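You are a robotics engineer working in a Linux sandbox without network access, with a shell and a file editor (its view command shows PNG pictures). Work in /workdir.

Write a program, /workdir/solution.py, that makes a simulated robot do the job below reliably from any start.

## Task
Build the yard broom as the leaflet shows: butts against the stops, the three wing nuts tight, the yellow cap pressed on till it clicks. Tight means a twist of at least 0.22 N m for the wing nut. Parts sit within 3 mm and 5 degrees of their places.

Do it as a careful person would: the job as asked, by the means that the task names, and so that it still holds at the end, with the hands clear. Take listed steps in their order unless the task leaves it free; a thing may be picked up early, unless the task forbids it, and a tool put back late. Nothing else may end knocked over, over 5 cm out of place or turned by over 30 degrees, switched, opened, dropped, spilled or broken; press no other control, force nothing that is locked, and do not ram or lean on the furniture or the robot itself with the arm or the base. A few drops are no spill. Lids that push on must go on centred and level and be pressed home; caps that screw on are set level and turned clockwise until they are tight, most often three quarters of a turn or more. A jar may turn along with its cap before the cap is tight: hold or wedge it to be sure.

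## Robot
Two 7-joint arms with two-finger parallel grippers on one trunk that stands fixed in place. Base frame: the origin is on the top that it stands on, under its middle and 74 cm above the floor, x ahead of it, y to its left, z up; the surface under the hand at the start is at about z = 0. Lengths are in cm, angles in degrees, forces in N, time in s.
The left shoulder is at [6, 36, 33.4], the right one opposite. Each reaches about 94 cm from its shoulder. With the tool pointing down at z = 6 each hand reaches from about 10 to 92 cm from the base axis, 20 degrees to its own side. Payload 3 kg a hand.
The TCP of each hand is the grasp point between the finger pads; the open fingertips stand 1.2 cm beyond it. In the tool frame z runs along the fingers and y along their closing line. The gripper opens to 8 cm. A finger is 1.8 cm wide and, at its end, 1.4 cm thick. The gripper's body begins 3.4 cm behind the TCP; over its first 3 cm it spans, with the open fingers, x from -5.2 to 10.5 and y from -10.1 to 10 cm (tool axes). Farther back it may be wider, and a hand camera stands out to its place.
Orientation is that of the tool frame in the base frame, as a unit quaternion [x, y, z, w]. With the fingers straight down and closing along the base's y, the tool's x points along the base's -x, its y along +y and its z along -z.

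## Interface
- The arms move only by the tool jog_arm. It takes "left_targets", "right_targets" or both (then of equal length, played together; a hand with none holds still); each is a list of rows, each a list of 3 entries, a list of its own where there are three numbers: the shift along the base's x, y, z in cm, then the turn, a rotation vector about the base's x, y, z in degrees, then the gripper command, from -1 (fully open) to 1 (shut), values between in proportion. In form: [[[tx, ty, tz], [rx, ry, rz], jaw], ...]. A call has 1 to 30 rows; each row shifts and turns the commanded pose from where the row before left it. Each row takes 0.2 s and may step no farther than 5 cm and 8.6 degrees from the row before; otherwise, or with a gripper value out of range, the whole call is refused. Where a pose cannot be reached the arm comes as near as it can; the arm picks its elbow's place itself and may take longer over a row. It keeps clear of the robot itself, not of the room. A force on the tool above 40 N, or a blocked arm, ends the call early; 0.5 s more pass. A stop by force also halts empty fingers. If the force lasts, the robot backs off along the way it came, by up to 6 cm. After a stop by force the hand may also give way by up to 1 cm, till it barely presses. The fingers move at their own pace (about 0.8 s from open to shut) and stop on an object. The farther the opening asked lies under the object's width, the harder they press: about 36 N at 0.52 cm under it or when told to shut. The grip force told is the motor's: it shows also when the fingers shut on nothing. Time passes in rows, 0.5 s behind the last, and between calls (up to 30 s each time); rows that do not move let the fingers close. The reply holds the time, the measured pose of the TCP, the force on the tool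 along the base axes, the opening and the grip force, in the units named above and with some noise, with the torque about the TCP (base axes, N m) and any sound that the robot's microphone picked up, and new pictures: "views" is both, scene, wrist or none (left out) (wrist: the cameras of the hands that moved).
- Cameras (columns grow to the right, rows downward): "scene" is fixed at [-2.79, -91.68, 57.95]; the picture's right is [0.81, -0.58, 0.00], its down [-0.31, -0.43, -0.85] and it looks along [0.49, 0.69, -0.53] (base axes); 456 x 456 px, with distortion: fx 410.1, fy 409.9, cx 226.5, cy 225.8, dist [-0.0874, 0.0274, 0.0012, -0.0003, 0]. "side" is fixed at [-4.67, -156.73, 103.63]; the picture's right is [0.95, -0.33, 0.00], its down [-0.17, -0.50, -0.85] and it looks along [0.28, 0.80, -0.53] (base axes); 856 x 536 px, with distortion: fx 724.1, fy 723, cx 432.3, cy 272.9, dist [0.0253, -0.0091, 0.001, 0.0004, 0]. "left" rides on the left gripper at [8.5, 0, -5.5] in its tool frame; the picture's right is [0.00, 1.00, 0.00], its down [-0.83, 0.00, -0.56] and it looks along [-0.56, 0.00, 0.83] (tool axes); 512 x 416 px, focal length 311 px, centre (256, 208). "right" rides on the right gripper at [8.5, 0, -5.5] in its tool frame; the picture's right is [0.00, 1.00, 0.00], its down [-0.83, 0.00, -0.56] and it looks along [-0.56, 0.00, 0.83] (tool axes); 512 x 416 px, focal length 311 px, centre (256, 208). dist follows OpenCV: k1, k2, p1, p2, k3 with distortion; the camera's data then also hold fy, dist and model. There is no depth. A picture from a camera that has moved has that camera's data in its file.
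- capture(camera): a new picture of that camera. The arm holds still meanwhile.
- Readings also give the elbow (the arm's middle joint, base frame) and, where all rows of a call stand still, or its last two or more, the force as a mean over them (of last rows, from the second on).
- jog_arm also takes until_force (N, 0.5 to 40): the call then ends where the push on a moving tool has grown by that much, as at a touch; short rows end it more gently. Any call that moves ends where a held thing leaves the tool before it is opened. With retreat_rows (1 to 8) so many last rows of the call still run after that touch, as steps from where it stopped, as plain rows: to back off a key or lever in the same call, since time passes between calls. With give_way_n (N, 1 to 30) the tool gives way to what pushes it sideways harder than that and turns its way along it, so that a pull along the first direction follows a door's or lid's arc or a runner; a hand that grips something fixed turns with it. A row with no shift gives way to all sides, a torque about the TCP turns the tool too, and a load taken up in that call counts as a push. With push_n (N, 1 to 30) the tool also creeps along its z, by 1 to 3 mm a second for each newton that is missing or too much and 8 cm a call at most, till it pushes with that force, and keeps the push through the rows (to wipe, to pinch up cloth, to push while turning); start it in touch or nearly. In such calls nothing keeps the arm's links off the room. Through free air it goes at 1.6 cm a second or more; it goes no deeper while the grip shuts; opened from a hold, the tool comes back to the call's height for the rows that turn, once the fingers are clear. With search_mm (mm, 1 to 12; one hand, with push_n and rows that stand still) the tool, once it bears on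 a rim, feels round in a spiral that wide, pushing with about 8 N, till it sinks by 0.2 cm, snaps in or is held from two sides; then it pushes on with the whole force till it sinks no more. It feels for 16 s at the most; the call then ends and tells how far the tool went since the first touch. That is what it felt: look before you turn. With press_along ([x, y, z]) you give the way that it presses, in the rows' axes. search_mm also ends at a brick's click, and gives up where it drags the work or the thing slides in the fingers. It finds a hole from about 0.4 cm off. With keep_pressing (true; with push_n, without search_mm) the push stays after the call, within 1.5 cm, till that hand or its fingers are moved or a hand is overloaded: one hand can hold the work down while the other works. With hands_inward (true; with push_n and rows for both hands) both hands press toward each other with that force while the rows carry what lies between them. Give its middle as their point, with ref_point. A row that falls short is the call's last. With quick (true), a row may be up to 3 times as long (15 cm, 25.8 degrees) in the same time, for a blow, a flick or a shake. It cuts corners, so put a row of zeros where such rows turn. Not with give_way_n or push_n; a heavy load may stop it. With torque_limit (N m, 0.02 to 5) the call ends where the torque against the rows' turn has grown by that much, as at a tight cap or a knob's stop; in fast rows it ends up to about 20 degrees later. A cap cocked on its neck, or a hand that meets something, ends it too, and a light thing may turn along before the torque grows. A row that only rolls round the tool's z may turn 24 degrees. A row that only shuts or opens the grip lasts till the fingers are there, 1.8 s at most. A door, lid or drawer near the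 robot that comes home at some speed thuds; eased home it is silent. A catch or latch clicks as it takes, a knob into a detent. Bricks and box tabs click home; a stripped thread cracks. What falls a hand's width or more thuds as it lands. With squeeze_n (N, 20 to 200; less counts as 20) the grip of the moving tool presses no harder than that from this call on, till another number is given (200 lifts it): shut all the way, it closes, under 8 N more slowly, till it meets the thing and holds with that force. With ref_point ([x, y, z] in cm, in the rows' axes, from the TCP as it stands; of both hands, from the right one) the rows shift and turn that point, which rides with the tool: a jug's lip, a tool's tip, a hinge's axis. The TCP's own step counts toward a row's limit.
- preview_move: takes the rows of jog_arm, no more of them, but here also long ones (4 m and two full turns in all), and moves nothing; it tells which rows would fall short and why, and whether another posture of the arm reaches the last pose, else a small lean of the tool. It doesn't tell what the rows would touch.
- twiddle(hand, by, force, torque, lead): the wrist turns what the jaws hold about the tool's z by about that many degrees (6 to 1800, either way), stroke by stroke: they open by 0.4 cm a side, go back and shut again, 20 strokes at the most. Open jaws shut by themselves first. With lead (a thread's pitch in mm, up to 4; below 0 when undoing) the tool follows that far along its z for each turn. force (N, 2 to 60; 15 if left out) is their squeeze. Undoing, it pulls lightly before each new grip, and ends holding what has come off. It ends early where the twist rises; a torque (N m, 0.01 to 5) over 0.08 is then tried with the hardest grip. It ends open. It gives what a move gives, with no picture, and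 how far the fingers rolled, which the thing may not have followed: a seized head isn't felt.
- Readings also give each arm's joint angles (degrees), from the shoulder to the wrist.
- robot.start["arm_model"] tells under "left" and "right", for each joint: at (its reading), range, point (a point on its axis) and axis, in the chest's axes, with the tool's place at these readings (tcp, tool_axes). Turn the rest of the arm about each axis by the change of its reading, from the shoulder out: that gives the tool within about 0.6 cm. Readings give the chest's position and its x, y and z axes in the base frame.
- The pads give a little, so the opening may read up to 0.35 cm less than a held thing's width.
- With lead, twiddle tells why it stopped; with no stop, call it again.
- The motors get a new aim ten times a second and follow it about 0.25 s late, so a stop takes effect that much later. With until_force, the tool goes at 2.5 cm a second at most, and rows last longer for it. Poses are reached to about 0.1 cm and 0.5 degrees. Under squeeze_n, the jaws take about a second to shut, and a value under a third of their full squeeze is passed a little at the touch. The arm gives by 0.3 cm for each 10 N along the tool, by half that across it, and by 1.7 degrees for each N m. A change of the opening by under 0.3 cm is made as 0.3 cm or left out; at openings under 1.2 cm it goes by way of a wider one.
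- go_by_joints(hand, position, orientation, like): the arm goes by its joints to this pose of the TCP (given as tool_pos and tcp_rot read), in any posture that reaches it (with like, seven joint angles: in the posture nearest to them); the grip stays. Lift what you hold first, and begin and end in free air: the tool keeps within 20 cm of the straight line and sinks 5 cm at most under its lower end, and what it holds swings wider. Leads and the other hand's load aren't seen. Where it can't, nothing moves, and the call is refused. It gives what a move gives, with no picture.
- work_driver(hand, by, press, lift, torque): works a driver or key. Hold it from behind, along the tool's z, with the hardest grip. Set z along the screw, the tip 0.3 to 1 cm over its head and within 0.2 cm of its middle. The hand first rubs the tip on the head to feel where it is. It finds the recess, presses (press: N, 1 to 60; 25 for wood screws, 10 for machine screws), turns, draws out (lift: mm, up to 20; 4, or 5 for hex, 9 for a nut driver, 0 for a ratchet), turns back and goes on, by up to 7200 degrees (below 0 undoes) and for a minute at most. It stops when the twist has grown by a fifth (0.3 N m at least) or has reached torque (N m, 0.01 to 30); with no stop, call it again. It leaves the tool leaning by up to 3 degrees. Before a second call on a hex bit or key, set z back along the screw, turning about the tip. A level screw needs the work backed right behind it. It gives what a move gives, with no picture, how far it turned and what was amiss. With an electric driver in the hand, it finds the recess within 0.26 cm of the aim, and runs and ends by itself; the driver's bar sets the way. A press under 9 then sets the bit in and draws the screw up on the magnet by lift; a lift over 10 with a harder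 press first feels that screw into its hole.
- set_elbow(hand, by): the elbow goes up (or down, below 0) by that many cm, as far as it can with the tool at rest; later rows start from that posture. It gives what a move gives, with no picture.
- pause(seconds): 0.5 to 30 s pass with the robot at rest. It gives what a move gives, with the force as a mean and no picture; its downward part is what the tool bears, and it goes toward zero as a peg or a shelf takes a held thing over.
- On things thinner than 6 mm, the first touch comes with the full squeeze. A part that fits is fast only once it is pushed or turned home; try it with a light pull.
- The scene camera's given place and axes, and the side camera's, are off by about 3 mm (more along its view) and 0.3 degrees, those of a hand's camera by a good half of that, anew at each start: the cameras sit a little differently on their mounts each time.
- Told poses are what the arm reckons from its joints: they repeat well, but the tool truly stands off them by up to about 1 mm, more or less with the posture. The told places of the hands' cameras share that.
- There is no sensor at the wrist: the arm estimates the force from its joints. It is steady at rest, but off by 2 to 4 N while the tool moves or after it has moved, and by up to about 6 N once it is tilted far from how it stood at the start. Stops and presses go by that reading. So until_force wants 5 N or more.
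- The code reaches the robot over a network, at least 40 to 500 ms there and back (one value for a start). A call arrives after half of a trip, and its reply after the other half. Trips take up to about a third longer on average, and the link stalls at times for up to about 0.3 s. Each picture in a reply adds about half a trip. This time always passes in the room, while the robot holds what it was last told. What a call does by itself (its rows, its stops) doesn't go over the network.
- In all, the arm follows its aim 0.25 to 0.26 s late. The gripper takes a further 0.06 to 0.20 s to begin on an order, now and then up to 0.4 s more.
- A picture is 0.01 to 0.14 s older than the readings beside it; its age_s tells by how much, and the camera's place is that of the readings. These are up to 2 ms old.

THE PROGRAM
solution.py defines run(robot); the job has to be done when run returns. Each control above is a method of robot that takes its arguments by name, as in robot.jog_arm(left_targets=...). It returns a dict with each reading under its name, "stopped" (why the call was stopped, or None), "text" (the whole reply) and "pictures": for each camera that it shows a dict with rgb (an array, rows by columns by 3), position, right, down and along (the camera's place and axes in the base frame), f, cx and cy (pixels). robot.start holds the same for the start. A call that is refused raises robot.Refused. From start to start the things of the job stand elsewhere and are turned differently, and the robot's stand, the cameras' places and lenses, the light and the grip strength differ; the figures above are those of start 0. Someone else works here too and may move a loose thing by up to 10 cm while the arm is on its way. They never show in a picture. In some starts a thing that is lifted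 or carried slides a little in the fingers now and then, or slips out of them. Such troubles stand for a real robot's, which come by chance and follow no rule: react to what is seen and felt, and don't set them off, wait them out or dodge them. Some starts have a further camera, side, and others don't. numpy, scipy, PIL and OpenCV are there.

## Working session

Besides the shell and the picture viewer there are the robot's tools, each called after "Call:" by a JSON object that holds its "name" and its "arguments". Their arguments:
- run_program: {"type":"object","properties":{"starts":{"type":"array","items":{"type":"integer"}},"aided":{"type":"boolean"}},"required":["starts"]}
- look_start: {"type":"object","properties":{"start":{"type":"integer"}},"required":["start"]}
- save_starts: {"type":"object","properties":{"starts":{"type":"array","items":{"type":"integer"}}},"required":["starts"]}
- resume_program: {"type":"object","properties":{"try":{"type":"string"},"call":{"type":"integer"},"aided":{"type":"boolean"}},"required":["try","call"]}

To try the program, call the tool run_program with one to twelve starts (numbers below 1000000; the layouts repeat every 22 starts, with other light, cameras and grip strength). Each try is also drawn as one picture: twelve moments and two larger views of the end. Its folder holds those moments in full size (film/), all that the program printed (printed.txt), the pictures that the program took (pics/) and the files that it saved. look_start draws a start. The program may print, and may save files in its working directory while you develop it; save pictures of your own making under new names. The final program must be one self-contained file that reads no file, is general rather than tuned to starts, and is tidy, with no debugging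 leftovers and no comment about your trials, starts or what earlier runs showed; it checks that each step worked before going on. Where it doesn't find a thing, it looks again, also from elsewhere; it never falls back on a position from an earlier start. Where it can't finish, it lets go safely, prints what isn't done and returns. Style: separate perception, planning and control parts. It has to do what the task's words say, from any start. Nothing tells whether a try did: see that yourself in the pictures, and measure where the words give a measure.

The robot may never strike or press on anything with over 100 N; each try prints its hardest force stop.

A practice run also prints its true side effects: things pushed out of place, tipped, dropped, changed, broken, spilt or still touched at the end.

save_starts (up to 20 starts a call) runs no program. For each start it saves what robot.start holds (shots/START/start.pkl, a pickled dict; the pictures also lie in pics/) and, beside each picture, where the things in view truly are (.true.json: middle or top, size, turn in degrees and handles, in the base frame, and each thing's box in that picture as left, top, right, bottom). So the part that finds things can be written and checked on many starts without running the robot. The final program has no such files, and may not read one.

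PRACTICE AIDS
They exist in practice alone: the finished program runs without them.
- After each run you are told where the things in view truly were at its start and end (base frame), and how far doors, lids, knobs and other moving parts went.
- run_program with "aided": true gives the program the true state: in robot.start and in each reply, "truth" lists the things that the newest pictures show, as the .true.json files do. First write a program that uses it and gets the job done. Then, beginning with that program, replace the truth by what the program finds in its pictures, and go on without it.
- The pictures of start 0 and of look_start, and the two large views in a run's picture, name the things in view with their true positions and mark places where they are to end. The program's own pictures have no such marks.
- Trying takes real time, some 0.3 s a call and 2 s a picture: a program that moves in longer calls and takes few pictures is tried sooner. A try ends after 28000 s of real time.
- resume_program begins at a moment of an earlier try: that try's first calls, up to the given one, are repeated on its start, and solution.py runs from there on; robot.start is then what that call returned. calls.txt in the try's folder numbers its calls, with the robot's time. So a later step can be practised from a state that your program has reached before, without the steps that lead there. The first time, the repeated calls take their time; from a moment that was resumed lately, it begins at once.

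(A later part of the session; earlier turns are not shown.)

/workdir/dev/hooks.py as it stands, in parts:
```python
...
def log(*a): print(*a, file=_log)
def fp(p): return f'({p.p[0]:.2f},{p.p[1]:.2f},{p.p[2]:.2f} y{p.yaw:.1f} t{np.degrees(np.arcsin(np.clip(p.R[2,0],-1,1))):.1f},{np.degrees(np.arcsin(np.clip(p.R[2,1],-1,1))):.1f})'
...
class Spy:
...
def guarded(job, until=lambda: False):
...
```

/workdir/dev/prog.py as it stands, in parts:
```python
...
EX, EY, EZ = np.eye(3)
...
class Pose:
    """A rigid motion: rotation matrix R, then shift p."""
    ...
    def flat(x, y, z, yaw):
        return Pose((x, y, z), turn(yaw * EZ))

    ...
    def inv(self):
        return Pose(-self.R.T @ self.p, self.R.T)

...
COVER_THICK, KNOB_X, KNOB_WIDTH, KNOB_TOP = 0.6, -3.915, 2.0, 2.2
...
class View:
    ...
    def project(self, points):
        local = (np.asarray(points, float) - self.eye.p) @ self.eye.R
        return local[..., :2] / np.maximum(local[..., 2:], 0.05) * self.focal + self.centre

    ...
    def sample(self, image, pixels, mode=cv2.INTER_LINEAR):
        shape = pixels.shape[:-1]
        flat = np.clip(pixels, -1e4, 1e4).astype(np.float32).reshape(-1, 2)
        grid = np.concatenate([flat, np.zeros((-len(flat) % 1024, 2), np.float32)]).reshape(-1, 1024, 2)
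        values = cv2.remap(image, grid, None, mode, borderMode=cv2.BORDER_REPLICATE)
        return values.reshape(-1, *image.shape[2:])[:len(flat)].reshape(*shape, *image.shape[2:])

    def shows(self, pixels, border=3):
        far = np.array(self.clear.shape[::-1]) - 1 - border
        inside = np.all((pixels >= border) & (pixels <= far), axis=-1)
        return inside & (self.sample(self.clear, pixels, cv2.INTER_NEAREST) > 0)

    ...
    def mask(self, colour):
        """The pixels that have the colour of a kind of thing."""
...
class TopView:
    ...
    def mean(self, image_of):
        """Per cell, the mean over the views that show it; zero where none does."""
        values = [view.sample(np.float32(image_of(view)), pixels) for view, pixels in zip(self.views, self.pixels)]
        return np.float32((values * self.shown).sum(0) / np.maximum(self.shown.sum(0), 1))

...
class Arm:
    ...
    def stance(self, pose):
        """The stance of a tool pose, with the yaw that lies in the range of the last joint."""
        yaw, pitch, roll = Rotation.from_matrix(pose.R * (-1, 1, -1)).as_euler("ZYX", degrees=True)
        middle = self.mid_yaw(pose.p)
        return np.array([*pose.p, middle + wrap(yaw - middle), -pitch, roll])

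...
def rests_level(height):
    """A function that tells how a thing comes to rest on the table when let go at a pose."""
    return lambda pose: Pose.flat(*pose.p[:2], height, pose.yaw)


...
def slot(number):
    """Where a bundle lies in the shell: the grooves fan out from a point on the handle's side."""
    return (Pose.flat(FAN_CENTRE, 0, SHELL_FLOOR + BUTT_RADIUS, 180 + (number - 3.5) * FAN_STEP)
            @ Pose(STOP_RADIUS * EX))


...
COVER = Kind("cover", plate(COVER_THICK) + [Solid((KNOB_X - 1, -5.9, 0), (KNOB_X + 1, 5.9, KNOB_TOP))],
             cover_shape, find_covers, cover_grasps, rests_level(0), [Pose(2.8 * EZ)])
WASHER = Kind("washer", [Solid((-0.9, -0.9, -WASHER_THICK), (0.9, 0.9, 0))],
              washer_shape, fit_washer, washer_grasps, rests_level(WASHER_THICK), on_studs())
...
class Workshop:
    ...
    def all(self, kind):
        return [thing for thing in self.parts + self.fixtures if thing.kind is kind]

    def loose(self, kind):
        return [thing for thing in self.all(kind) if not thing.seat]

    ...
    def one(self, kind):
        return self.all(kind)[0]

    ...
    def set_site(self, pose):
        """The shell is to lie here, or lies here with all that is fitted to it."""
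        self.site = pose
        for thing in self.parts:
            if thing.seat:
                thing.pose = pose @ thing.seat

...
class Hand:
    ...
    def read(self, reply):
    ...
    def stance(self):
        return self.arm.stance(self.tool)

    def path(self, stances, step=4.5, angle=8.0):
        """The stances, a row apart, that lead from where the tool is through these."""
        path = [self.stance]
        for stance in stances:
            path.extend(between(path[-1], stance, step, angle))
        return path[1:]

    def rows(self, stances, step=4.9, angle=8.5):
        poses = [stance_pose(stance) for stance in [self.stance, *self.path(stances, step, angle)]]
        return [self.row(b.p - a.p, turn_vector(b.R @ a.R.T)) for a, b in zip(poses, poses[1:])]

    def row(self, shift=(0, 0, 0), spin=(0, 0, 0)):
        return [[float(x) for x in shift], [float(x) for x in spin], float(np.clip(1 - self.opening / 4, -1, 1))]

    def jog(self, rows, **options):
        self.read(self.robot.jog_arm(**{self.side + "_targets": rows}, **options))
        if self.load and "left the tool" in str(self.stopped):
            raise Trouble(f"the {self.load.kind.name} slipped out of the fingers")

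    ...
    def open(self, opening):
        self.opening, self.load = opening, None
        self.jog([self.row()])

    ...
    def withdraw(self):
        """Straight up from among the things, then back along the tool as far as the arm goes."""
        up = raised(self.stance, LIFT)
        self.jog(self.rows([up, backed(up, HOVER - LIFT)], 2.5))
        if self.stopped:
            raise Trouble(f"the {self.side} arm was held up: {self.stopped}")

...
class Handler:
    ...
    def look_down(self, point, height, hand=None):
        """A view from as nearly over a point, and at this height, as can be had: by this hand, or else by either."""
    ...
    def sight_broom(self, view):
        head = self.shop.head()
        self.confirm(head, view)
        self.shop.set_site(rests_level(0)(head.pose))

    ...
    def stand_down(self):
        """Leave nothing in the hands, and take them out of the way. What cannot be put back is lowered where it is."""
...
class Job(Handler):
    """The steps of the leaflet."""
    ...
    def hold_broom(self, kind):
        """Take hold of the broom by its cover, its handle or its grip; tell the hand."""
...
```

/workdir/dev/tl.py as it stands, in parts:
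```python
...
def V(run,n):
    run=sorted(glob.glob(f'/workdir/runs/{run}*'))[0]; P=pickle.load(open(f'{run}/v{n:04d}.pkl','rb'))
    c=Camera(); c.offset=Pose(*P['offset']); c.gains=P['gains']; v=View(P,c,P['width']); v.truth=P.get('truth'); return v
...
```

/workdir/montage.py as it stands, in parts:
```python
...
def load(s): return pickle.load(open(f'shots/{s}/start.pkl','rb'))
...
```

```bash
cd /workdir; cat > dev/ties.py <<'E'
"""ties.py RUN_start FROMLINE: per saved view with a cover refit, where the ties lie along their grooves"""
import sys,re; sys.path.insert(0,'/workdir/dev')
from tl import *
run=sys.argv[1]; d=sorted(glob.glob(f'/workdir/runs/{run}*'))[0]
lines=open(d+'/log.txt').read().split('\n'); last=None; seen=False; note=''
def ties(head,v):
    out=[]
    xs=np.arange(7.5,14,0.02)
    for k in range(8):
        p=head@slot(k); best=None
        pts=p([[(x,y,1.05) for y in (-0.3,0,0.3)] for x in xs]); px=v.project(pts)
        if not v.shows(px).all(): out.append(np.nan); continue
        g=v.sample(np.float32(v.mask('green')),px).mean(1)
        if g.sum()*0.02<1.0: out.append(np.nan); continue
        out.append((g@xs)/g.sum()-10.4)
    return np.array(out)
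for i,l in enumerate(lines):
    m=re.match(r'  #(\d+) .*views',l)
    if m: last=int(m[1])
    if l.startswith('SEATS'): print(i,l)
    if l.startswith(('NEXT','ASKEW','tight after','TROUBLE')): print(i,l[:60]) if seen else 0
    m=re.match(r'refit (cover|shell) .* -> \(([-\d.]+),([-\d.]+),([-\d.]+) y([-\d.]+)',l)
    if m and (m[1]=='shell' or float(m[4])>2):
        if m[1]=='shell' and i<int(sys.argv[2]): continue
        seen=True
        try: v=V(run,last)
        except Exception as e: continue
        head=Pose.flat(float(m[2]),float(m[3]),0,float(m[5]))
        t=ties(head,v)
        print(f'   {i} v{last} eye z{v.eye.p[2]:.0f} head {m[2]},{m[3]},{m[5]}',' '.join('  .  ' if np.isnan(x) else f'{x:5.2f}' for x in t))
E
python3 dev/ties.py 049_start136 470
```

```text
284 SEATS [0.54]
308 SEATS [0.52, 0.39]
332 SEATS [0.53, 0.38, 0.05]
356 SEATS [0.55, 0.41, 0.35, 0.06]
380 SEATS [0.55, 0.4, 0.42, 0.35, 0.06]
404 SEATS [0.55, 0.41, 0.42, 0.43, 0.36, 0.06]
428 SEATS [0.55, 0.33, 0.41, 0.41, 0.44, 0.36, 0.07]
   474 v299 eye z22 head 41.10,16.09,93.5  0.52  0.37  0.03  0.30  0.36  0.40  0.33   .  
475 SEATS [0.54, 0.36, 0.41, 0.4, 0.44, 0.35, 0.06, 0.35]
   480 v302 eye z22 head 41.10,16.12,93.5  0.54  0.38  0.04  0.33  0.37  0.43  0.34  0.30
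481 SEATS [0.56, 0.36, 0.41, 0.4, 0.44, 0.36, 0.06, 0.35]
   488 v310 eye z15 head 40.92,15.98,93.5   .     .     .     .     .     .     .     .  
   498 v319 eye z22 head 41.02,15.11,93.6   .     .     .     .     .     .     .     .  
499 SEATS [0.02, -0.0, -0.01, 0.01, -0.01, -0.0, 0.01, 0.0]
502 NEXT clamp bar left IN [ 54.87  38.88   2.76 -91.43  -0.    
   509 v327 eye z15 head 41.31,15.23,93.5   .     .     .   -0.06 -0.06 -0.03 -0.01   .  
544 NEXT handle left IN [ 29.31  58.14   1.5  -18.16  -0.     0.
   548 v357 eye z16 head 41.32,15.24,93.7   .     .     .     .     .     .     .     .  
579 NEXT cover left IN [44.53 67.18  1.94  7.72 -0.    0.  ] [  
   583 v382 eye z16 head 41.32,15.26,93.5   .     .     .   -0.06 -0.04  0.17  0.01 -0.01
   609 v403 eye z17 head 41.26,15.31,93.3   .     .    0.06  0.04  0.01  0.21  0.04  0.04
613 NEXT washer left IN [49.16 37.05  2.8  -1.5  -0.    0.  ] [ 
   626 v415 eye z16 head 41.28,15.37,93.5  0.05  0.04  0.03   .     .     .     .     .  
642 NEXT washer left IN [49.3  42.05  2.8  -1.5  -0.    0.  ] [ 
   657 v438 eye z16 head 41.32,15.30,93.3   .     .     .     .     .     .     .     .  
   673 v451 eye z16 head 41.33,15.30,93.3   .     .     .     .     .     .     .     .  
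689 NEXT washer left IN [49.43 47.05  2.8  -1.5  -0.    0.  ] [ 
   704 v474 eye z16 head 41.23,15.34,93.6   .     .     .   -0.13 -0.00  0.18 -0.02   .  
722 NEXT wing nut left IN [49.24 27.98  2.15 -0.62 -0.    0.  ] 
   735 v497 eye z16 head 41.09,15.26,93.6 -0.01 -0.04 -0.03 -0.07 -0.02   .     .     .  
789 NEXT wing nut left aside [ 63.    38.64   1.28 -23.17  -0.  
807 NEXT wing nut left aside [ 69.65  54.79   1.52 -64.62  20.  
826 NEXT wing nut left IN [ 54.87  58.24   1.35 -67.97  -0.     
   837 v589 eye z16 head 41.25,15.28,93.1   .     .     .     .     .     .     .     .  
892 NEXT wing nut left aside [62.83 27.74  1.28 15.71 -0.    0. 
910 NEXT wing nut left aside [ 69.68  54.73   1.52 -65.7   20.  
930 NEXT wing nut left IN [ 54.49  58.16   1.35 -64.39  -0.     
   943 v685 eye z16 head 41.20,15.25,92.6   .     .     .     .     .     .     .     .  
   1003 v739 eye z34 head 41.29,15.41,91.6  0.35  0.23  0.31  0.28  0.27  0.46  0.36   .  
1004 ASKEW 0.7471734806434824
   1011 v747 eye z17 head 41.00,15.23,91.6   .    0.18  0.21  0.19  0.20  0.41  0.26   .  
   1038 v773 eye z34 head 41.22,15.31,91.6  0.36  0.21  0.29  0.26   .    0.48  0.34  0.40
1039 ASKEW -0.9701740542030848
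   1044 v779 eye z17 head 40.94,15.21,91.6   .    0.11  0.17  0.19  0.17  0.36  0.28   .  
   1069 v803 eye z34 head 41.19,15.34,91.7  0.36  0.21  0.32   .     .    0.46  0.38  0.45
1070 ASKEW -0.34364817545429105
   1085 v820 eye z17 head 41.00,15.24,91.7   .     .     .     .     .     .     .     .  
1099 tight after 2 78.92887588939477 [0.07 0.1  0.18] 1.4 (41.00,
   1104 v838 eye z17 head 40.95,15.17,90.4   .     .     .     .     .     .     .     .  
1121 tight after 2 125.51408289045912 [ 0.09 -0.11 -0.05] 1.29 (4
   1126 v859 eye z17 head 40.90,15.31,90.5   .     .     .     .     .     .     .     .  
1140 tight after 2 84.21505555058405 [-0.13 -0.01  0.13] 1.4 (40.
   1145 v877 eye z17 head 40.94,15.22,90.6   .     .     .     .     .     .     .     .  
1151 tight after 0 7.995143422397433 [-0.29 -0.25  0.14] 1.32 (40
   1156 v887 eye z16 head 40.95,15.20,90.6   .     .     .     .     .     .     .     .  
1164 tight after 0 17.557615524096207 [-0.18 -0.14  0.13] 1.36 (4
   1170 v900 eye z17 head 40.90,15.21,90.6   .     .     .     .     .     .     .     .  
1176 tight after 0 32.18315609519625 [ 0.21 -0.03  0.29] 1.4 (40.
   1190 v918 eye z17 head 41.07,15.31,90.5   .    0.30  0.30  0.21  0.22  0.45  0.33   .  
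1198 NEXT grip left IN [  66.69   63.39    1.57 -150.03   -0.    
   1214 v939 eye z18 head 40.67,15.84,93.6   .    0.25  0.25  0.17  0.15  0.36  0.26   .  
1251 NEXT cap left IN [  22.73   10.91    1.55 -129.88   -0.     
   1271 v987 eye z17 head 40.65,15.87,93.8   .    0.24  0.22  0.15  0.16  0.37  0.26   .  
   1324 v1032 eye z34 head 41.22,15.22,94.1   .    0.36  0.38  0.24  0.25  0.47  0.39  0.44
1325 ASKEW -0.1995027942595584
```

```bash
cd /workdir; for s in 113 102 115 120; do echo == $s; python3 dev/ties.py 049_start$s 9999 | grep -v "^[0-9]* SEATS\|\.     \.     \.     \.     \.     \.     \.     \.\|aside" | cut -c1-100; done
```

```text
== 113
   630 v421 eye z17 head 37.02,15.50,90.0  0.00 -0.01 -0.05 -0.03 -0.07 -0.07   .     .  
634 NEXT washer left IN [  46.98   38.89    2.8  -172.33   -0.  
   647 v433 eye z16 head 37.01,15.51,90.1 -0.00 -0.02 -0.05 -0.04   .     .     .     .  
664 NEXT washer left IN [46.31 43.85  2.8   7.67 -0.    0.  ] [ 
694 NEXT washer left IN [45.64 48.8   2.8   7.67 -0.    0.  ] [ 
   706 v476 eye z16 head 36.93,15.44,90.0   .     .     .   -0.15 -0.17 -0.18 -0.15   .  
721 NEXT wing nut right IN [ 22.48   4.24   1.35 118.32  -0.    
823 TROUBLE the fingers missed the wing nut
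877 NEXT wing nut left IN [ 54.44  60.24   1.35 -55.58  -0.     
961 NEXT wing nut left IN [  59.58   -3.25    1.35 -136.39   -0.
   1031 v745 eye z34 head 36.73,15.23,88.8  0.09  0.06   .    0.02 -0.02 -0.03  0.04 -0.05
1032 ASKEW 0.9871001255347096
   1038 v752 eye z17 head 36.82,15.05,88.9   .   -0.06 -0.08 -0.04 -0.08 -0.06   .     .  
   1065 v778 eye z34 head 36.71,15.20,88.8  0.05  0.03 -0.06 -0.02   .   -0.05  0.00 -0.06
1066 ASKEW -0.3098252512933186
1097 tight after 2 69.5191180325069 [-0.14 -0.18 -0.15] 1.37 (36.
1122 tight after 3 62.00920393742109 [-0.05 -0.17  0.51] 1.44 (36
1141 tight after 2 33.988208365299386 [ 0.01 -0.24  0.35] 1.41 (3
1152 tight after 0 32.853297438724496 [ 0.01 -0.14  0.27] 1.41 (3
1165 tight after 0 31.814129050195476 [-0.14  0.17  0.5 ] 1.44 (3
1176 tight after 0 31.573392102507626 [ 0.03 -0.08  0.39] 1.41 (3
   1193 v900 eye z17 head 36.95,15.18,88.1   .    0.13  0.01 -0.13 -0.15 -0.16 -0.10   .  
1201 NEXT grip left IN [24.31 66.08  1.57 14.51 -0.    0.  ] [37.
   1219 v923 eye z17 head 37.17,15.90,89.5   .    0.07  0.01 -0.13 -0.14 -0.13 -0.08   .  
1254 NEXT cap left IN [  56.78   17.47    1.55 -216.54   -0.     
   1276 v971 eye z17 head 37.18,15.89,89.6   .    0.07 -0.02 -0.15 -0.16 -0.16 -0.11   .  
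   1329 v1016 eye z34 head 37.14,15.38,89.6   .     .    0.05 -0.09 -0.10 -0.13 -0.07 -0.11
1330 ASKEW 0.054588915381827974
== 102
   742 v484 eye z17 head 41.13,15.44,90.6  0.07  0.06  0.06  0.03  0.01  0.09   .     .  
746 NEXT washer left IN [  50.11   36.09    2.79 -180.11   -0.  
775 NEXT washer left IN [50.12 41.09  2.79 -0.11 -0.    0.  ] [ 
805 NEXT washer left IN [50.13 46.09  2.79 -0.11 -0.    0.  ] [ 
   820 v541 eye z16 head 41.03,15.41,90.9   .     .     .   -0.08 -0.05  0.16  0.02   .  
835 NEXT wing nut left IN [  50.17   26.97    2.14 -179.94   -0.
   846 v559 eye z16 head 40.91,15.39,90.8 -0.06 -0.06 -0.06 -0.05 -0.01   .     .     .  
874 NEXT wing nut right IN [ 19.98  15.31   1.35 174.85  -0.    
   889 v595 eye z17 head 41.33,15.61,89.8   .     .     .   -0.05  0.01  0.15 -0.00  0.02
   902 v605 eye z17 head 41.33,15.62,89.9   .     .     .   -0.09 -0.02  0.15  0.01  0.02
992 NEXT wing nut left IN [ 63.62  59.93   1.35 -66.21  -0.     
   1081 v765 eye z34 head 41.07,15.59,88.5   .    0.11  0.15  0.10  0.14  0.23  0.18   .  
1082 ASKEW 0.3375930115917925
   1089 v773 eye z18 head 41.34,15.65,88.4   .   -0.10 -0.01 -0.02  0.00  0.09  0.07   .  
   1114 v797 eye z34 head 41.23,15.59,88.5  0.14  0.01  0.06  0.04   .    0.16  0.12  0.11
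1115 ASKEW 0.265866339151728
   1121 v804 eye z18 head 41.33,15.66,88.4   .   -0.11 -0.02 -0.01  0.01  0.08  0.07   .  
   1147 v829 eye z34 head 41.22,15.62,88.4  0.18  0.06  0.12  0.08   .    0.18  0.17  0.13
1148 ASKEW -0.8457961931513864
   1154 v836 eye z18 head 41.33,15.67,88.2   .   -0.08 -0.01 -0.04  0.05  0.10  0.08   .  
   1180 v861 eye z34 head 41.18,15.60,88.5  0.17  0.02  0.09  0.06   .    0.22  0.18  0.13
1181 ASKEW -0.8412293336193386
   1187 v868 eye z17 head 41.27,15.67,88.4   .   -0.10 -0.05 -0.07  0.02  0.10  0.10   .  
   1213 v893 eye z34 head 41.18,15.60,88.4  0.15 -0.00  0.08   .     .    0.18  0.13  0.11
1214 ASKEW 0.21267942971755366
   1220 v900 eye z18 head 41.28,15.64,88.3   .   -0.12 -0.12 -0.03  0.01  0.07  0.06   .  
   1246 v925 eye z34 head 41.14,15.60,88.5  0.17  0.02  0.08  0.05   .    0.18  0.14  0.12
1247 ASKEW -0.2982144817013648
1274 tight after 2 53.804828072359015 [ 0.23  0.03 -0.02] 1.39 (4
1293 tight after 2 135.33797801110757 [-0.17  0.18 -0.02] 1.39 (4
1342 tight after 8 147.95385949673894 [-0.02 -0.1   0.21] 1.42 (4
1353 tight after 0 32.878726690373156 [-0.02  0.14  0.02] 1.39 (4
1364 tight after 0 33.266365795645555 [ 0.09 -0.18 -0.06] 1.39 (4
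1375 tight after 0 30.71259317859196 [-0.07 -0.08  0.2 ] 1.42 (41
   1390 v1063 eye z17 head 41.00,15.54,87.4   .    0.03 -0.02  0.05  0.10  0.17  0.13   .  
1398 NEXT grip left IN [  69.68   51.37    1.57 -164.31   -0.    
1402 TROUBLE the grip is not where it was
1444 NEXT grip left IN [ 43.96  30.99   8.22 -89.23  -1.86   0.05
1448 TROUBLE the grip is not where it was
1483 NEXT grip left IN [  69.81   51.49    1.57 -163.42   -0.    
   1500 v1122 eye z18 head 41.25,16.14,89.4   .   -0.10 -0.13 -0.01 -0.00  0.11  0.08   .  
1536 NEXT cap left IN [  58.5    14.73    1.55 -120.17   -0.     
   1556 v1169 eye z17 head 41.27,16.13,89.3   .   -0.10 -0.17 -0.05 -0.00  0.08  0.06   .  
   1608 v1213 eye z34 head 41.21,15.27,89.7   .     .   -0.09  0.02 -0.00  0.10  0.09  0.05
1609 ASKEW -0.14346844794491176
== 115
   791 v581 eye z18 head 32.53,9.51,74.4 -0.04 -0.04 -0.02 -0.07 -0.06 -0.05   .     .  
795 NEXT washer left IN [  51.18   24.46    2.8  -179.58   -0.  
   820 v605 eye z17 head 32.56,9.58,74.4 -0.07 -0.08 -0.05 -0.11 -0.12   .     .     .  
836 NEXT washer left IN [  51.14   29.46    2.8  -179.58   -0.  
   856 v633 eye z17 head 32.60,9.47,74.3   .     .     .   -0.08 -0.06 -0.03 -0.02 -0.01
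871 NEXT washer left IN [  51.1    34.46    2.8  -179.58   -0.  
   888 v657 eye z17 head 32.57,9.55,74.4 -0.16   .     .     .     .     .     .   -0.15
902 NEXT wing nut right IN [51.45 15.46  2.15  0.97 -0.    0.  ]
994 NEXT wing nut left IN [ 50.55  -7.77   1.35 -62.31  -0.     
1119 NEXT wing nut left IN [ 50.52  -5.65   1.35 -60.28  -0.     
1136 TROUBLE the fingers missed the wing nut
1182 NEXT wing nut right IN [ 41.86 -10.78   1.35 120.36  -0.    
   1195 v915 eye z16 head 32.34,9.51,73.8   .   -0.13 -0.14 -0.11   .     .     .     .  
   1255 v969 eye z34 head 32.27,9.40,73.2   .     .     .     .     .    0.09   .     .  
1256 ASKEW 0.893374477496991
   1260 v973 eye z17 head 32.29,9.28,73.3   .   -0.06 -0.04 -0.03  0.01  0.04  0.08   .  
   1296 v1008 eye z34 head 32.27,9.37,73.3  0.06  0.02  0.04  0.06  0.10   .    0.17  0.20
1297 ASKEW -0.5625716994146046
1341 tight after 2 60.42663475632591 [ 0.08 -0.29 -0.11] 1.38 (32
1366 tight after 3 44.76670918111557 [ 0.   -0.16  0.23] 1.4 (32.
1387 tight after 2 31.052707148926658 [ 0.05 -0.19  0.25] 1.4 (32
1399 tight after 0 32.272385846692 [-0.1  -0.14  0.  ] 1.38 (32.7
1410 tight after 0 28.83360962783499 [ 0.1  -0.04  0.07] 1.38 (32
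1421 tight after 0 31.46334436542807 [-0.03  0.    0.44] 1.4 (32.
1431 NEXT grip left IN [  69.62   51.85    1.57 -164.95   -0.    
   1464 v1169 eye z17 head 32.52,8.91,73.2   .   -0.01 -0.05 -0.06  0.01  0.04  0.07   .  
1505 NEXT cap left IN [  54.7     1.46    1.55 -214.31   -0.     
   1549 v1245 eye z17 head 32.56,8.90,73.2   .    0.01 -0.04 -0.05  0.02  0.04  0.07   .  
   1608 v1296 eye z34 head 32.37,8.26,73.1  0.16  0.05 -0.01 -0.04  0.04   .    0.06  0.09
1609 ASKEW -0.39074167362917933
   1613 v1300 eye z17 head 32.36,8.20,73.2   .   -0.01 -0.04 -0.05  0.02  0.04  0.06   .  
   1643 v1329 eye z34 head 32.36,8.28,73.4  0.14  0.02 -0.01 -0.04  0.07   .    0.10  0.08
1644 ASKEW -0.3979117000744168
   1649 v1334 eye z17 head 32.33,8.23,73.5   .   -0.01 -0.08 -0.07  0.01  0.04  0.05   .  
   1679 v1363 eye z34 head 32.34,8.34,73.7  0.16  0.03  0.01 -0.01  0.01   .    0.05  0.11
1680 ASKEW -0.2996319938329748
== 120
   963 v762 eye z17 head 42.56,-16.69,-34.6 -0.05 -0.05 -0.01 -0.04 -0.04 -0.02   .     .  
967 NEXT washer right IN [41.83 15.17  2.79  1.66 -0.    0.  ] [
1004 NEXT washer left IN [41.68 20.17  2.79  1.66 -0.    0.  ] [ 
1042 NEXT washer left IN [41.54 25.17  2.79  1.66 -0.    0.  ] [ 
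1078 NEXT wing nut left IN [42.16  6.22  2.14  1.45 -0.    0.  ] 
1164 TROUBLE the fingers missed the wing nut
1211 TROUBLE the wing nut does not lie as it did
1250 TROUBLE the fingers missed the wing nut
1357 NEXT wing nut left IN [ 58.42  36.15   1.35 -73.34  -0.     
1431 NEXT wing nut left IN [ 45.75  35.78   1.35 -29.98  -0.     
1527 ASKEW -1.2704157538623804
   1537 v1217 eye z17 head 41.92,-16.47,-36.0   .   -0.00 -0.06 -0.07 -0.06 -0.05 -0.04   .  
   1569 v1248 eye z34 head 41.89,-16.38,-35.6  0.05 -0.03 -0.07   .     .   -0.05 -0.02  0.01
1570 ASKEW -0.6120440173346537
1603 tight after 2 70.61234644820239 [-0.05 -0.07  0.03] 1.39 (42
1618 tight after 0 102.67522248465784 [-0.16  0.11  0.12] 1.33 (4
1681 tight after 11 -58.85238147399865 [-0.2   0.3   0.14] 1.39 (
1694 tight after 0 30.810092027115473 [-0.27  0.19  0.12] 1.39 (4
1714 tight after 1 37.913616569193195 [-0.18  0.08 -0.03] 1.39 (4
1731 tight after 0 5.553215340787588 [-0.03  0.16  0.14] 1.31 (42
1745 tight after 0 32.7302136533941 [-0.14  0.23 -0.06] 1.39 (42.
1761 tight after 0 31.04637953458058 [-0.35  0.01  0.04] 1.39 (42
1779 tight after 0 31.470384936161395 [-0.27  0.22  0.22] 1.39 (4
   1798 v1468 eye z17 head 42.13,-15.98,-37.9   .    0.06  0.17 -0.04 -0.03 -0.03 -0.03   .  
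1806 NEXT grip right IN [ 32.3   23.8    1.57 -45.06  -0.     0. 
   1839 v1507 eye z17 head 42.92,-17.06,-34.5   .    0.13  0.19 -0.02 -0.03 -0.00  0.01   .  
1874 NEXT cap right IN [ 44.82 -31.97   1.55 180.47  -0.     0.  
   1905 v1564 eye z17 head 42.91,-17.06,-34.6   .    0.11  0.17 -0.04 -0.03 -0.01 -0.00   .  
   1966 v1617 eye z34 head 42.51,-16.95,-34.5  0.13  0.14  0.13   .     .   -0.07 -0.03 -0.03
1967 ASKEW -0.5628823991955869
   1978 v1629 eye z17 head 42.58,-16.98,-34.8   .    0.13  0.15 -0.04 -0.03 -0.04 -0.01   .  
2010 ASKEW -0.5473968325408691
   2020 v1670 eye z17 head 42.63,-16.94,-34.4   .    0.12  0.17 -0.04 -0.04 -0.01 -0.01   .  
2051 ASKEW -0.48834949238056424
   2062 v1711 eye z17 head 42.67,-16.87,-33.8   .    0.15  0.17 -0.03 -0.03 -0.03 -0.07   .  
2093 ASKEW -0.38575651602803873
   2103 v1751 eye z17 head 42.67,-16.79,-33.1   .    0.13  0.17 -0.03 -0.04 -0.02 -0.07   .  
2134 ASKEW -0.31988626721292235
```

```bash
cd /workdir; cat dev/full.py dev/nonut.py; cat build.py; ls runs/049_start136 | grep -v "^v0\|^v1\|^ck_\|^sv"; sed -n '1083,1110p' src/p40*.py; sed -n '154,180p' src/p20*.py
```

```text
_run = run
def run(robot):
    job, t0 = Job(Spy(robot)), time.time()
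    guarded(job, until=lambda: time.time() - t0 > 60 * 150)
    try: job.stand_down()
    except Exception: traceback.print_exc(file=_log); print('STAND DOWN FAILED')
    if job.undone(): print(job.undone())
    log('END', job.undone(), 'cpu', round(time.process_time()), 'wall min', round((time.time() - t0) / 60))
_run = run
MOST_TROUBLES = 6
def _fit_nut(self, way):
    nut = way.thing
    self.shop.fixtures.append(Thing(Kind("spare", NUT.solids), nut.pose))
    nut.seat, nut.home = way.seat, True
    nut.pose = self.shop.site @ nut.seat
    log('SKIPPED NUT')
def _turn_tight(self, hand, nut):
    if not getattr(self, 'peeked', 0) > 2:
        self.peeked = getattr(self, 'peeked', 0) + 1
        middle, hand.opening = hand.arm.mid_yaw(nut.pose.p), WING_CLEARANCE
        spot, view = self.sight_stud(hand, nut.seat, middle + 45)
        stance = np.r_[spot, nut.seat.p[2] + NUT_GRIP, middle + 60, 0, 0]
        self.travel(hand, raised(stance, LIFT + 1), [stance, stance - (0, 0, 0, 150, 0, 0)])
    return 0
Job.fit_nut, Job.turn_tight = _fit_nut, _turn_tight
def run(robot):
    job, t0 = Job(Spy(robot)), time.time()
    guarded(job, until=lambda: time.time() - t0 > 60 * 50)
    try: job.stand_down()
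    except Exception: traceback.print_exc(file=_log); print('STAND DOWN FAILED')
    if job.undone(): print(job.undone())
    log('END', job.undone(), 'cpu', round(time.process_time()), 'wall min', round((time.time() - t0) / 60))
import glob,sys,re
parts=sorted(glob.glob('/workdir/src/p*.py'))
code=''.join(open(p).read() for p in parts)
open('/workdir/dev/prog.py','w').write(code)
final=sys.argv[1:]==['final']
if final:
    code=''.join(l for l in code.splitlines(True) if not re.match(r'\s*(log|dump_shop|checkpoint)\(',l))
    open('/workdir/solution.py','w').write(code)
elif len(sys.argv)>1:
    open('/workdir/solution.py','w').write(code+open('/workdir/dev/hooks.py').read()+''.join(open(f'/workdir/dev/{a}').read() for a in sys.argv[1:] if a!='dbg'))
import dis,builtins
def names(c):
    yield from (i.argval for i in dis.get_instructions(c) if i.opname in('LOAD_GLOBAL',))
    for k in c.co_consts:
        if hasattr(k,'co_code'): yield from names(k)
g={}; exec(compile(code,'prog','exec'),g)
used=set(names(compile(code,'prog','exec')))
miss=used-set(g)-set(dir(builtins))-({'log','fp','traceback','_log','dump_shop','checkpoint','sys'} if not final else set())
if miss: print('UNDEFINED',miss)
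attrs=set(re.findall(r'(?:self|shop|hand|arm|view|top)\.([a-z_]+)\(',code)); defs=set(re.findall(r'def ([a-z_]+)\(',code))
if attrs-defs-{'pose','held','tool','site','eye','planned'}: print('ATTR?',attrs-defs-{'pose','held','tool','site','eye','planned'})
calls.txt
ck.txt
film
film.png
log.txt
pics
printed.txt
shop.pkl
solution.py
    def lookouts(self):
        """Spots from over which the whole of the work's part of the table can be seen."""
        first, last = self.one(OTHER_WORK).pose.p[1] + 12, self.all(WALL)[-1].pose.p[1] - 18
        return np.array(list(itertools.product((30, 54), np.linspace(first, last, 5))))

    def viewpoints(self, arm, eye, near):
        """Stances that put the hand camera at this place, looking down; those like a given stance first."""
        tools = [tool_pose(eye, near[3] + yaw, -20) @ Pose(-CAMERA_MOUNT.p) for yaw in range(0, 360, 20)]
        obstacles = self.obstacles()
        stances = [arm.stance(tool) for tool in tools
                   if self.allows(arm, tool, 8.0, obstacles) and not obstacles.near(moved(tool, gripper_balls(8.0)), 1.5)]
        return sorted(stances, key=lambda s: abs(s[3] - near[3]) / 30 - min(arm.ease(s), 4.0))
def fit_pose(shape, guess, views, slack, reaches=(8, 5, 3, 2, 1.5), axes=None):
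    """Move a shape from a guessed pose till its edges lie on those of the pictures.

    slack tells how far it may stray along and about the x, y and z of axes (its own, if
    none are given). The fit also tells what share of the edges was met: of all, and of those
    that fix the shape along that x.
    """
    axes = guess if axes is None else axes
    held = axes.inv() @ guess
    lever = np.cross(np.eye(3), held.p).T * np.pi / 180
    basis = np.block([[held.R.T, held.R.T @ lever], [np.zeros((3, 3)), held.R.T]]) * np.asarray(slack, float)
    state, pose = np.zeros(6), guess
    for reach in reaches:
        offsets, strengths, gains = map(np.concatenate, zip(*(match_edges(shape, pose, v, reach) for v in views)))
        if len(offsets) < 8:
            return Fit(pose, 0.0, 0.0)
        crosswise = np.greater(*np.abs(held.R[:2] @ gains[:, :3].T))
        trust, gains, step = np.clip((strengths - 1.5) / 4, 0, 1), gains @ basis, np.zeros(6)
        for scale in reach * np.array([1.0, 0.6, 0.4, 0.3, 0.25, 0.25]):
            weights = trust / (1 + ((offsets - gains @ step) / scale) ** 2) ** 2
            step = np.linalg.solve(gains.T * weights @ gains + np.eye(6), gains.T @ (weights * offsets) - state)
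        state += step
        pose = axes.varied(state * slack) @ held
    met = (np.abs(offsets - gains @ step) < 1.0) & (strengths > 2.5)
    return Fit(pose, float(met.mean()), float(met[crosswise].mean()) if crosswise.sum() > 3 else 0.3)
```

```bash
cd /workdir; ls shots/2/ shots/2/pics | head -20; python3 - <<'E'
import json,glob
f=sorted(glob.glob('/workdir/shots/2/**/*right*.true.json',recursive=True))[0]
d=json.load(open(f)); print(type(d)); 
for t in (d if isinstance(d,list) else d['things'])[:4]: print(t)
f=sorted(glob.glob('/workdir/shots/2/**/*left*.true.json',recursive=True))[0]
d=json.load(open(f))
for t in (d if isinstance(d,list) else d['things'])[:16]: print(t)
E
```

```text
shots/2/:
pics
start.pkl

shots/2/pics:
000_left.json
000_left.png
000_left.true.json
000_right.json
000_right.png
000_right.true.json
000_scene.json
000_scene.png
000_scene.true.json
000_side.json
000_side.png
000_side.true.json
<class 'dict'>
{'name': 'grooved broom shell', 'centre': [31.6, 27.9, 2.4], 'size': [14.8, 24.0, 4.8], 'yaw': -100.0, 'tilt': 0, 'foot_top_z': [0.0, 4.8]}
{'name': 'broom bundle', 'centre': [15.1, -12.5, 1.2], 'size': [3.0, 3.0, 35.0], 'yaw': -68.0, 'tilt': 89, 'foot_top_z': [-0.6, 3.0]}
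{'name': 'broom bundle', 'centre': [26.8, -21.0, 1.2], 'size': [3.0, 3.0, 35.0], 'yaw': -90.0, 'tilt': 89, 'foot_top_z': [-0.6, 3.0]}
{'name': 'broom bundle', 'centre': [31.6, -21.0, 1.2], 'size': [3.0, 3.0, 35.0], 'yaw': -90.0, 'tilt': 89, 'foot_top_z': [-0.6, 3.0]}
{'name': 'grooved broom shell', 'centre': [31.6, 27.9, 2.4], 'size': [14.8, 24.0, 4.8], 'yaw': -100.0, 'tilt': 0, 'foot_top_z': [0.0, 4.8], 'box': [63, 0, 169, 59]}
{'name': 'broom bundle', 'centre': [15.1, -12.5, 1.2], 'size': [3.0, 3.0, 35.0], 'yaw': -68.0, 'tilt': 89, 'foot_top_z': [-0.6, 3.0]}
{'name': 'broom bundle', 'centre': [26.8, -21.0, 1.2], 'size': [3.0, 3.0, 35.0], 'yaw': -90.0, 'tilt': 89, 'foot_top_z': [-0.6, 3.0]}
{'name': 'broom bundle', 'centre': [31.6, -21.0, 1.2], 'size': [3.0, 3.0, 35.0], 'yaw': -90.0, 'tilt': 89, 'foot_top_z': [-0.6, 3.0]}
{'name': 'broom bundle', 'centre': [36.4, -21.0, 1.2], 'size': [3.0, 3.0, 35.0], 'yaw': -90.0, 'tilt': 89, 'foot_top_z': [-0.6, 3.0]}
{'name': 'broom bundle', 'centre': [41.2, -21.0, 1.2], 'size': [3.0, 3.0, 35.0], 'yaw': -90.0, 'tilt': 89, 'foot_top_z': [-0.6, 3.0]}
{'name': 'broom bundle', 'centre': [46.0, -21.0, 1.2], 'size': [3.0, 3.0, 35.0], 'yaw': -90.0, 'tilt': 89, 'foot_top_z': [-0.6, 3.0]}
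{'name': 'broom bundle', 'centre': [50.7, -21.6, 1.2], 'size': [3.0, 3.0, 35.0], 'yaw': -91.0, 'tilt': 89, 'foot_top_z': [-0.6, 3.0]}
{'name': 'broom bundle', 'centre': [60.5, -16.3, 1.2], 'size': [3.0, 3.0, 35.0], 'yaw': -85.0, 'tilt': 89, 'foot_top_z': [-0.6, 3.0]}
{'name': 'broom handle', 'centre': [28.5, 13.3, 1.2], 'size': [2.4, 2.4, 33.0], 'yaw': 179.0, 'tilt': 90, 'foot_top_z': [0.0, 2.4]}
{'name': 'handle grip', 'centre': [69.3, -12.2, 5.5], 'size': [2.9, 2.9, 11.0], 'yaw': 17.0, 'tilt': 0, 'foot_top_z': [0.0, 11.0]}
{'name': 'clamp bar', 'centre': [55.8, 28.2, 2.2], 'size': [2.6, 23.6, 0.3], 'yaw': 2.0, 'tilt': 0, 'foot_top_z': [2.0, 2.3], 'box': [47, 141, 231, 165]}
{'name': 'broom head cover', 'centre': [62.8, 56.3, 1.1], 'size': [14.8, 24.0, 2.2], 'yaw': 98.0, 'tilt': 0, 'foot_top_z': [0.0, 2.2], 'box': [286, 111, 396, 258]}
{'name': 'washer', 'centre': [49.8, 39.6, 1.8], 'size': [2.0, 2.0, 0.2], 'yaw': 92.0, 'tilt': 0, 'foot_top_z': [1.7, 1.9], 'box': [216, 98, 234, 116]}
{'name': 'washer', 'centre': [50.0, 34.6, 1.8], 'size': [2.0, 2.0, 0.2], 'yaw': 92.0, 'tilt': 0, 'foot_top_z': [1.7, 1.9], 'box': [174, 99, 193, 117]}
{'name': 'washer', 'centre': [50.1, 29.6, 1.8], 'size': [2.0, 2.0, 0.2], 'yaw': 92.0, 'tilt': 0, 'foot_top_z': [1.7, 1.9], 'box': [133, 100, 152, 119]}
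```

```bash
cd /workdir; cat > dev/seat.py <<'E'
_run = run
MOST_TROUBLES = 6
def _peek(job, tag):
    shop = job.shop
    for x, z in ((-12, 34), (-9, 26)):
        try:
            view = job.look_down(shop.site(x * EX), z)
        except Trouble: continue
        job.sight_broom(view)
        tr = [h.reply.get('truth') for h in job.hands if h.reply['clock'] == max(k.reply['clock'] for k in job.hands)][0]
        log('PEEK', tag, view.n, fp(shop.site), [(t['name'][-6:], t['centre'][:2], t['yaw']) for t in (tr or []) if 'bundle' in t['name'] or 'washer' in t['name'] or 'cover' in t['name']])
def _slide(job, steps):
    shop = job.shop
    hand = job.hold_broom(COVER); job.together = False
    held = hand.tool.inv() @ rests_level(0)(shop.one(COVER).pose)
    head = hand.tool @ held
    goals = []
    for x, yaw in steps:
        goals.append(hand.arm.stance(head @ Pose.flat(KNOB_X + x, 0, 0, yaw) @ Pose(-KNOB_X * EX) @ held.inv()))
    hand.jog(hand.rows(goals, 0.2, 0.5)[:30], until_force=20)
    hand.jog([hand.row()] * 2)
    shop.set_site(rests_level(0)(hand.tool @ held))
    hand.open(3.8); hand.withdraw()
def run(robot):
    job, t0 = Job(Spy(robot)), time.time()
    guarded(job, until=lambda: job.shop.site and not job.shop.loose(WASHER))
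    try:
        _peek(job, 'start')
        for tag, steps in (('pull1', [(1.0, 0)]), ('push1.3', [(-1.3, 0)]), ('cw2', [(0, -2)]), ('ccw2', [(0, 2)]), ('pull.7', [(0.7, 0)]),
                           ('wiggle', [(-0.2, 1), (-0.5, -1), (-0.8, 1), (-1.0, 0)]), ('cw2pull', [(0.3, -2)]), ('ccw2push', [(0, 2), (-0.8, 2)])):
            _slide(job, steps); _peek(job, tag)
    except Exception: traceback.print_exc(file=_log); print('EXP FAILED')
    job.stand_down()
    log('END', 'wall min', round((time.time() - t0) / 60))
E
python3 build.py seat.py
```

```text
(no output)
```

Call:
{"name": "run_program", "arguments": {"starts": [136,113,112,102], "aided": true}}

```text
start 136: the program ran to its end; ended at 1168 s after 669 calls; force stops 0; side effects: none; picture: runs/050_start136/film.png
truly, at the start (base frame, cm): grooved broom shell middle [33.0, 30.1, 2.4], turned -90.0 degrees; broom bundle middle [14.6, -1.4, 1.2], turned -92.0 degrees; broom bundle middle [26.2, -12.0, 1.2], turned -88.0 degrees; broom bundle middle [31.6, -11.0, 1.2], turned -90.0 degrees; broom bundle middle [36.5, -13.2, 1.2], turned -90.0 degrees; broom bundle middle [41.2, -11.0, 1.2], turned -90.0 degrees; broom bundle middle [46.0, -11.0, 1.2], turned -90.0 degrees; broom bundle middle [50.8, -11.0, 1.2], turned -90.0 degrees; broom bundle middle [58.7, -5.0, 1.2], turned -91.0 degrees; broom handle middle [36.3, 17.9, 1.2], turned 177.0 degrees; handle grip middle [33.2, 46.7, 5.5], turned 71.0 degrees; clamp bar middle [54.7, 35.4, 2.2], turned -1.0 degrees; broom head cover middle [47.8, 63.7, 1.1], turned -82.0 degrees; washer middle [49.2, 47.0, 1.8], turned 89.0 degrees; washer middle [49.1, 42.0, 1.8], turned 89.0 degrees; washer middle [49.1, 37.0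, 1.8], turned 89.0 degrees
truly, at the end (base frame, cm): grooved broom shell middle [40.8, 14.7, 2.4], turned 96.0 degrees; broom bundle middle [52.5, -1.5, 1.5], turned -25.0 degrees; broom bundle middle [49.6, -2.0, 1.5], turned -46.0 degrees; broom bundle middle [32.3, -3.4, 1.5], turned -133.0 degrees; broom bundle middle [35.2, -3.5, 1.5], turned -76.0 degrees; broom bundle middle [38.1, -3.4, 1.5], turned -73.0 degrees; broom bundle middle [41.0, -3.2, 1.5], turned -54.0 degrees; broom bundle middle [43.9, -3.0, 1.5], turned -100.0 degrees; broom bundle middle [46.8, -2.6, 1.5], turned -41.0 degrees; broom handle middle [39.1, 32.3, 1.4], turned -84.0 degrees; handle grip middle [68.5, 61.2, 1.5], turned 126.0 degrees; clamp bar middle [41.2, 10.8, 2.6], turned -84.0 degrees; broom head cover middle [40.8, 14.6, 3.9], turned 96.0 degrees; washer middle [51.8, 11.8, 3.4], turned -24.0 degrees; washer middle [40.4, 18.8, 3.6], turned -24.0 degrees; washer middle [30.7, 9.7, 3.4], turned -25.0 degrees
paused

start 113: the program ran to its end; ended at 1298 s after 700 calls; force stops 0; side effects: none; picture: runs/050_start113/film.png
truly, at the start (base frame, cm): grooved broom shell middle [26.3, 39.4, 2.4], turned -166.0 degrees; broom bundle middle [16.8, -5.7, 1.2], turned -91.0 degrees; broom bundle middle [25.8, -10.7, 1.2], turned -92.0 degrees; broom bundle middle [31.6, -11.0, 1.2], turned -90.0 degrees; broom bundle middle [36.4, -11.0, 1.2], turned -90.0 degrees; broom bundle middle [41.2, -11.0, 1.2], turned -90.0 degrees; broom bundle middle [46.0, -11.0, 1.2], turned -90.0 degrees; broom bundle middle [50.8, -11.0, 1.2], turned -90.0 degrees; broom bundle middle [56.6, -11.6, 1.2], turned -94.0 degrees; broom handle middle [27.1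, 18.2, 1.2], turned 180.0 degrees; handle grip middle [63.1, -1.9, 5.5], turned -137.0 degrees; clamp bar middle [52.8, 38.0, 2.2], turned 8.0 degrees; broom head cover middle [55.3, 66.3, 1.1], turned 121.0 degrees; washer middle [45.7, 48.6, 1.8], turned 98.0 degrees; washer middle [46.4, 43.7, 1.8], turned 98.0 degrees; washer middle [47.0, 38.7, 1.8], turned 98.0 degrees
truly, at the end (base frame, cm): grooved broom shell middle [37.0, 14.8, 2.4], turned 90.0 degrees; broom bundle middle [46.9, -2.5, 1.5], turned -160.0 degrees; broom bundle middle [26.6, -2.3, 1.5], turned -177.0 degrees; broom bundle middle [29.5, -2.7, 1.5], turned -179.0 degrees; broom bundle middle [32.4, -2.9, 1.5], turned -160.0 degrees; broom bundle middle [38.2, -3.1, 1.5], turned -163.0 degrees; broom bundle middle [35.3, -3.1, 1.5], turned -175.0 degrees; broom bundle middle [41.1, -3.0, 1.5], turned -152.0 degrees; broom bundle middle [44.0, -2.8, 1.5], turned -149.0 degrees; broom handle middle [37.3, 32.4, 1.4], turned -91.0 degrees; handle grip middle [23.7, 65.9, 1.5], turned -75.0 degrees; clamp bar middle [37.0, 10.9, 2.6], turned 90.0 degrees; broom head cover middle [37.0, 14.7, 3.9], turned 90.0 degrees; washer middle [37.0, 18.9, 3.6], turned -30.0 degrees; washer middle [47.6, 10.8, 3.4], turned -30.0 degrees; washer middle [26.3, 10.9, 3.4], turned 179.0 degrees
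paused

start 112: the program ran to its end; ended at 1459 s after 956 calls; force stops 0; side effects: none; picture: runs/050_start112/film.png
truly, at the start (base frame, cm): grooved broom shell middle [31.6, 27.9, 2.4], turned -100.0 degrees; broom bundle middle [15.1, -12.5, 1.2], turned -67.0 degrees; broom bundle middle [26.8, -21.0, 1.2], turned -90.0 degrees; broom bundle middle [31.6, -21.0, 1.2], turned -90.0 degrees; broom bundle middle [36.4, -21.0, 1.2], turned -90.0 degrees; broom bundle middle [41.2, -21.0, 1.2], turned -90.0 degrees; broom bundle middle [46.0, -21.0, 1.2], turned -90.0 degrees; broom bundle middle [50.7, -21.6, 1.2], turned -91.0 degrees; broom bundle middle [60.5, -16.2, 1.2], turned -85.0 degrees; broom handle middle [28.4, 13.3, 1.2], turned 179.0 degrees; handle grip middle [69.3, -12.2, 5.5], turned 17.0 degrees; clamp bar middle [55.7, 28.3, 2.2], turned 2.0 degrees; broom head cover middle [62.8, 56.3, 1.1], turned 98.0 degrees; washer middle [49.8, 39.6, 1.8], turned 92.0 degrees; washer middle [50.0, 34.6, 1.8], turned 92.0 degrees; washer middle [50.1, 29.6, 1.8], turned 92.0 degrees
truly, at the end (base frame, cm): grooved broom shell middle [33.4, 8.4, 2.4], turned 78.0 degrees; broom bundle middle [39.7, -10.4, 1.5], turned -132.0 degrees; broom bundle middle [22.7, -7.2, 1.5], turned -174.0 degrees; broom bundle middle [19.9, -6.3, 1.5], turned -163.0 degrees; broom bundle middle [25.4, -8.0, 1.5], turned -44.0 degrees; broom bundle middle [28.3, -8.7, 1.5], turned -73.0 degrees; broom bundle middle [34.0, -9.8, 1.5], turned -139.0 degrees; broom bundle middle [31.1, -9.3, 1.5], turned -74.0 degrees; broom bundle middle [36.9, -10.2, 1.5], turned -46.0 degrees; broom handle middle [36.9, 25.7, 1.4], turned -101.0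 degrees; handle grip middle [32.0, 51.6, 1.5], turned 75.0 degrees; clamp bar middle [32.6, 4.6, 2.6], turned 78.0 degrees; broom head cover middle [33.3, 8.3, 3.9], turned 78.0 degrees; washer middle [34.2, 12.5, 3.6], turned -41.0 degrees; washer middle [43.0, 2.4, 3.4], turned 169.0 degrees; washer middle [22.2, 6.7, 3.4], turned 169.0 degrees
Trouble: the handle is not where it was.
paused

start 102: the program ran to its end; ended at 1244 s after 676 calls; force stops 0; side effects: none; picture: runs/050_start102/film.png
truly, at the start (base frame, cm): grooved broom shell middle [33.2, 33.5, 2.4], turned -86.0 degrees; broom bundle middle [12.9, -1.3, 1.2], turned -91.0 degrees; broom bundle middle [22.4, -6.4, 1.2], turned -95.0 degrees; broom bundle middle [30.9, -15.8, 1.2], turned -93.0 degrees; broom bundle middle [36.4, -11.0, 1.2], turned -90.0 degrees; broom bundle middle [41.2, -11.0, 1.2], turned -90.0 degrees; broom bundle middle [46.0, -11.0, 1.2], turned -90.0 degrees; broom bundle middle [50.8, -11.0, 1.2], turned -90.0 degrees; broom bundle middle [61.4, -8.3, 1.2], turned -87.0 degrees; broom handle middle [38.1, 17.8, 1.2], turned -179.0 degrees; handle grip middle [45.8, 12.3, 5.5], turned -97.0 degrees; clamp bar middle [55.9, 34.5, 2.2], turned 0.0 degrees; broom head cover middle [53.9, 64.6, 1.1], turned 40.0 degrees; washer middle [50.3, 46.0, 1.8], turned 90.0 degrees; washer middle [50.3, 41.0, 1.8], turned 90.0 degrees; washer middle [50.3, 36.0, 1.8], turned 90.0 degrees
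truly, at the end (base frame, cm): grooved broom shell middle [41.2, 14.6, 2.4], turned 91.0 degrees; broom bundle middle [48.6, -2.8, 1.5], turned -116.0 degrees; broom bundle middle [45.7, -3.1, 1.5], turned -153.0 degrees; broom bundle middle [31.3, -2.8, 1.5], turned -151.0 degrees; broom bundle middle [34.1, -3.1, 1.5], turned -136.0 degrees; broom bundle middle [37.0, -3.2, 1.5], turned -128.0 degrees; broom bundle middle [51.5, -2.4, 1.5], turned -120.0 degrees; broom bundle middle [39.9, -3.3, 1.5], turned -146.0 degrees; broom bundle middle [42.8, -3.2, 1.5], turned -143.0 degrees; broom handle middle [40.7, 32.2, 1.4], turned -88.0 degrees; handle grip middle [70.5, 52.1, 1.5], turned -74.0 degrees; clamp bar middle [41.2, 10.7, 2.6], turned -89.0 degrees; broom head cover middle [41.2, 14.5, 3.9], turned 91.0 degrees; washer middle [41.1, 18.7, 3.6], turned -28.0 degrees; washer middle [51.9, 10.8, 3.4], turned -28.0 degrees; washer middle [30.7, 10.4, 3.4], turned -178.0 degrees
paused
```

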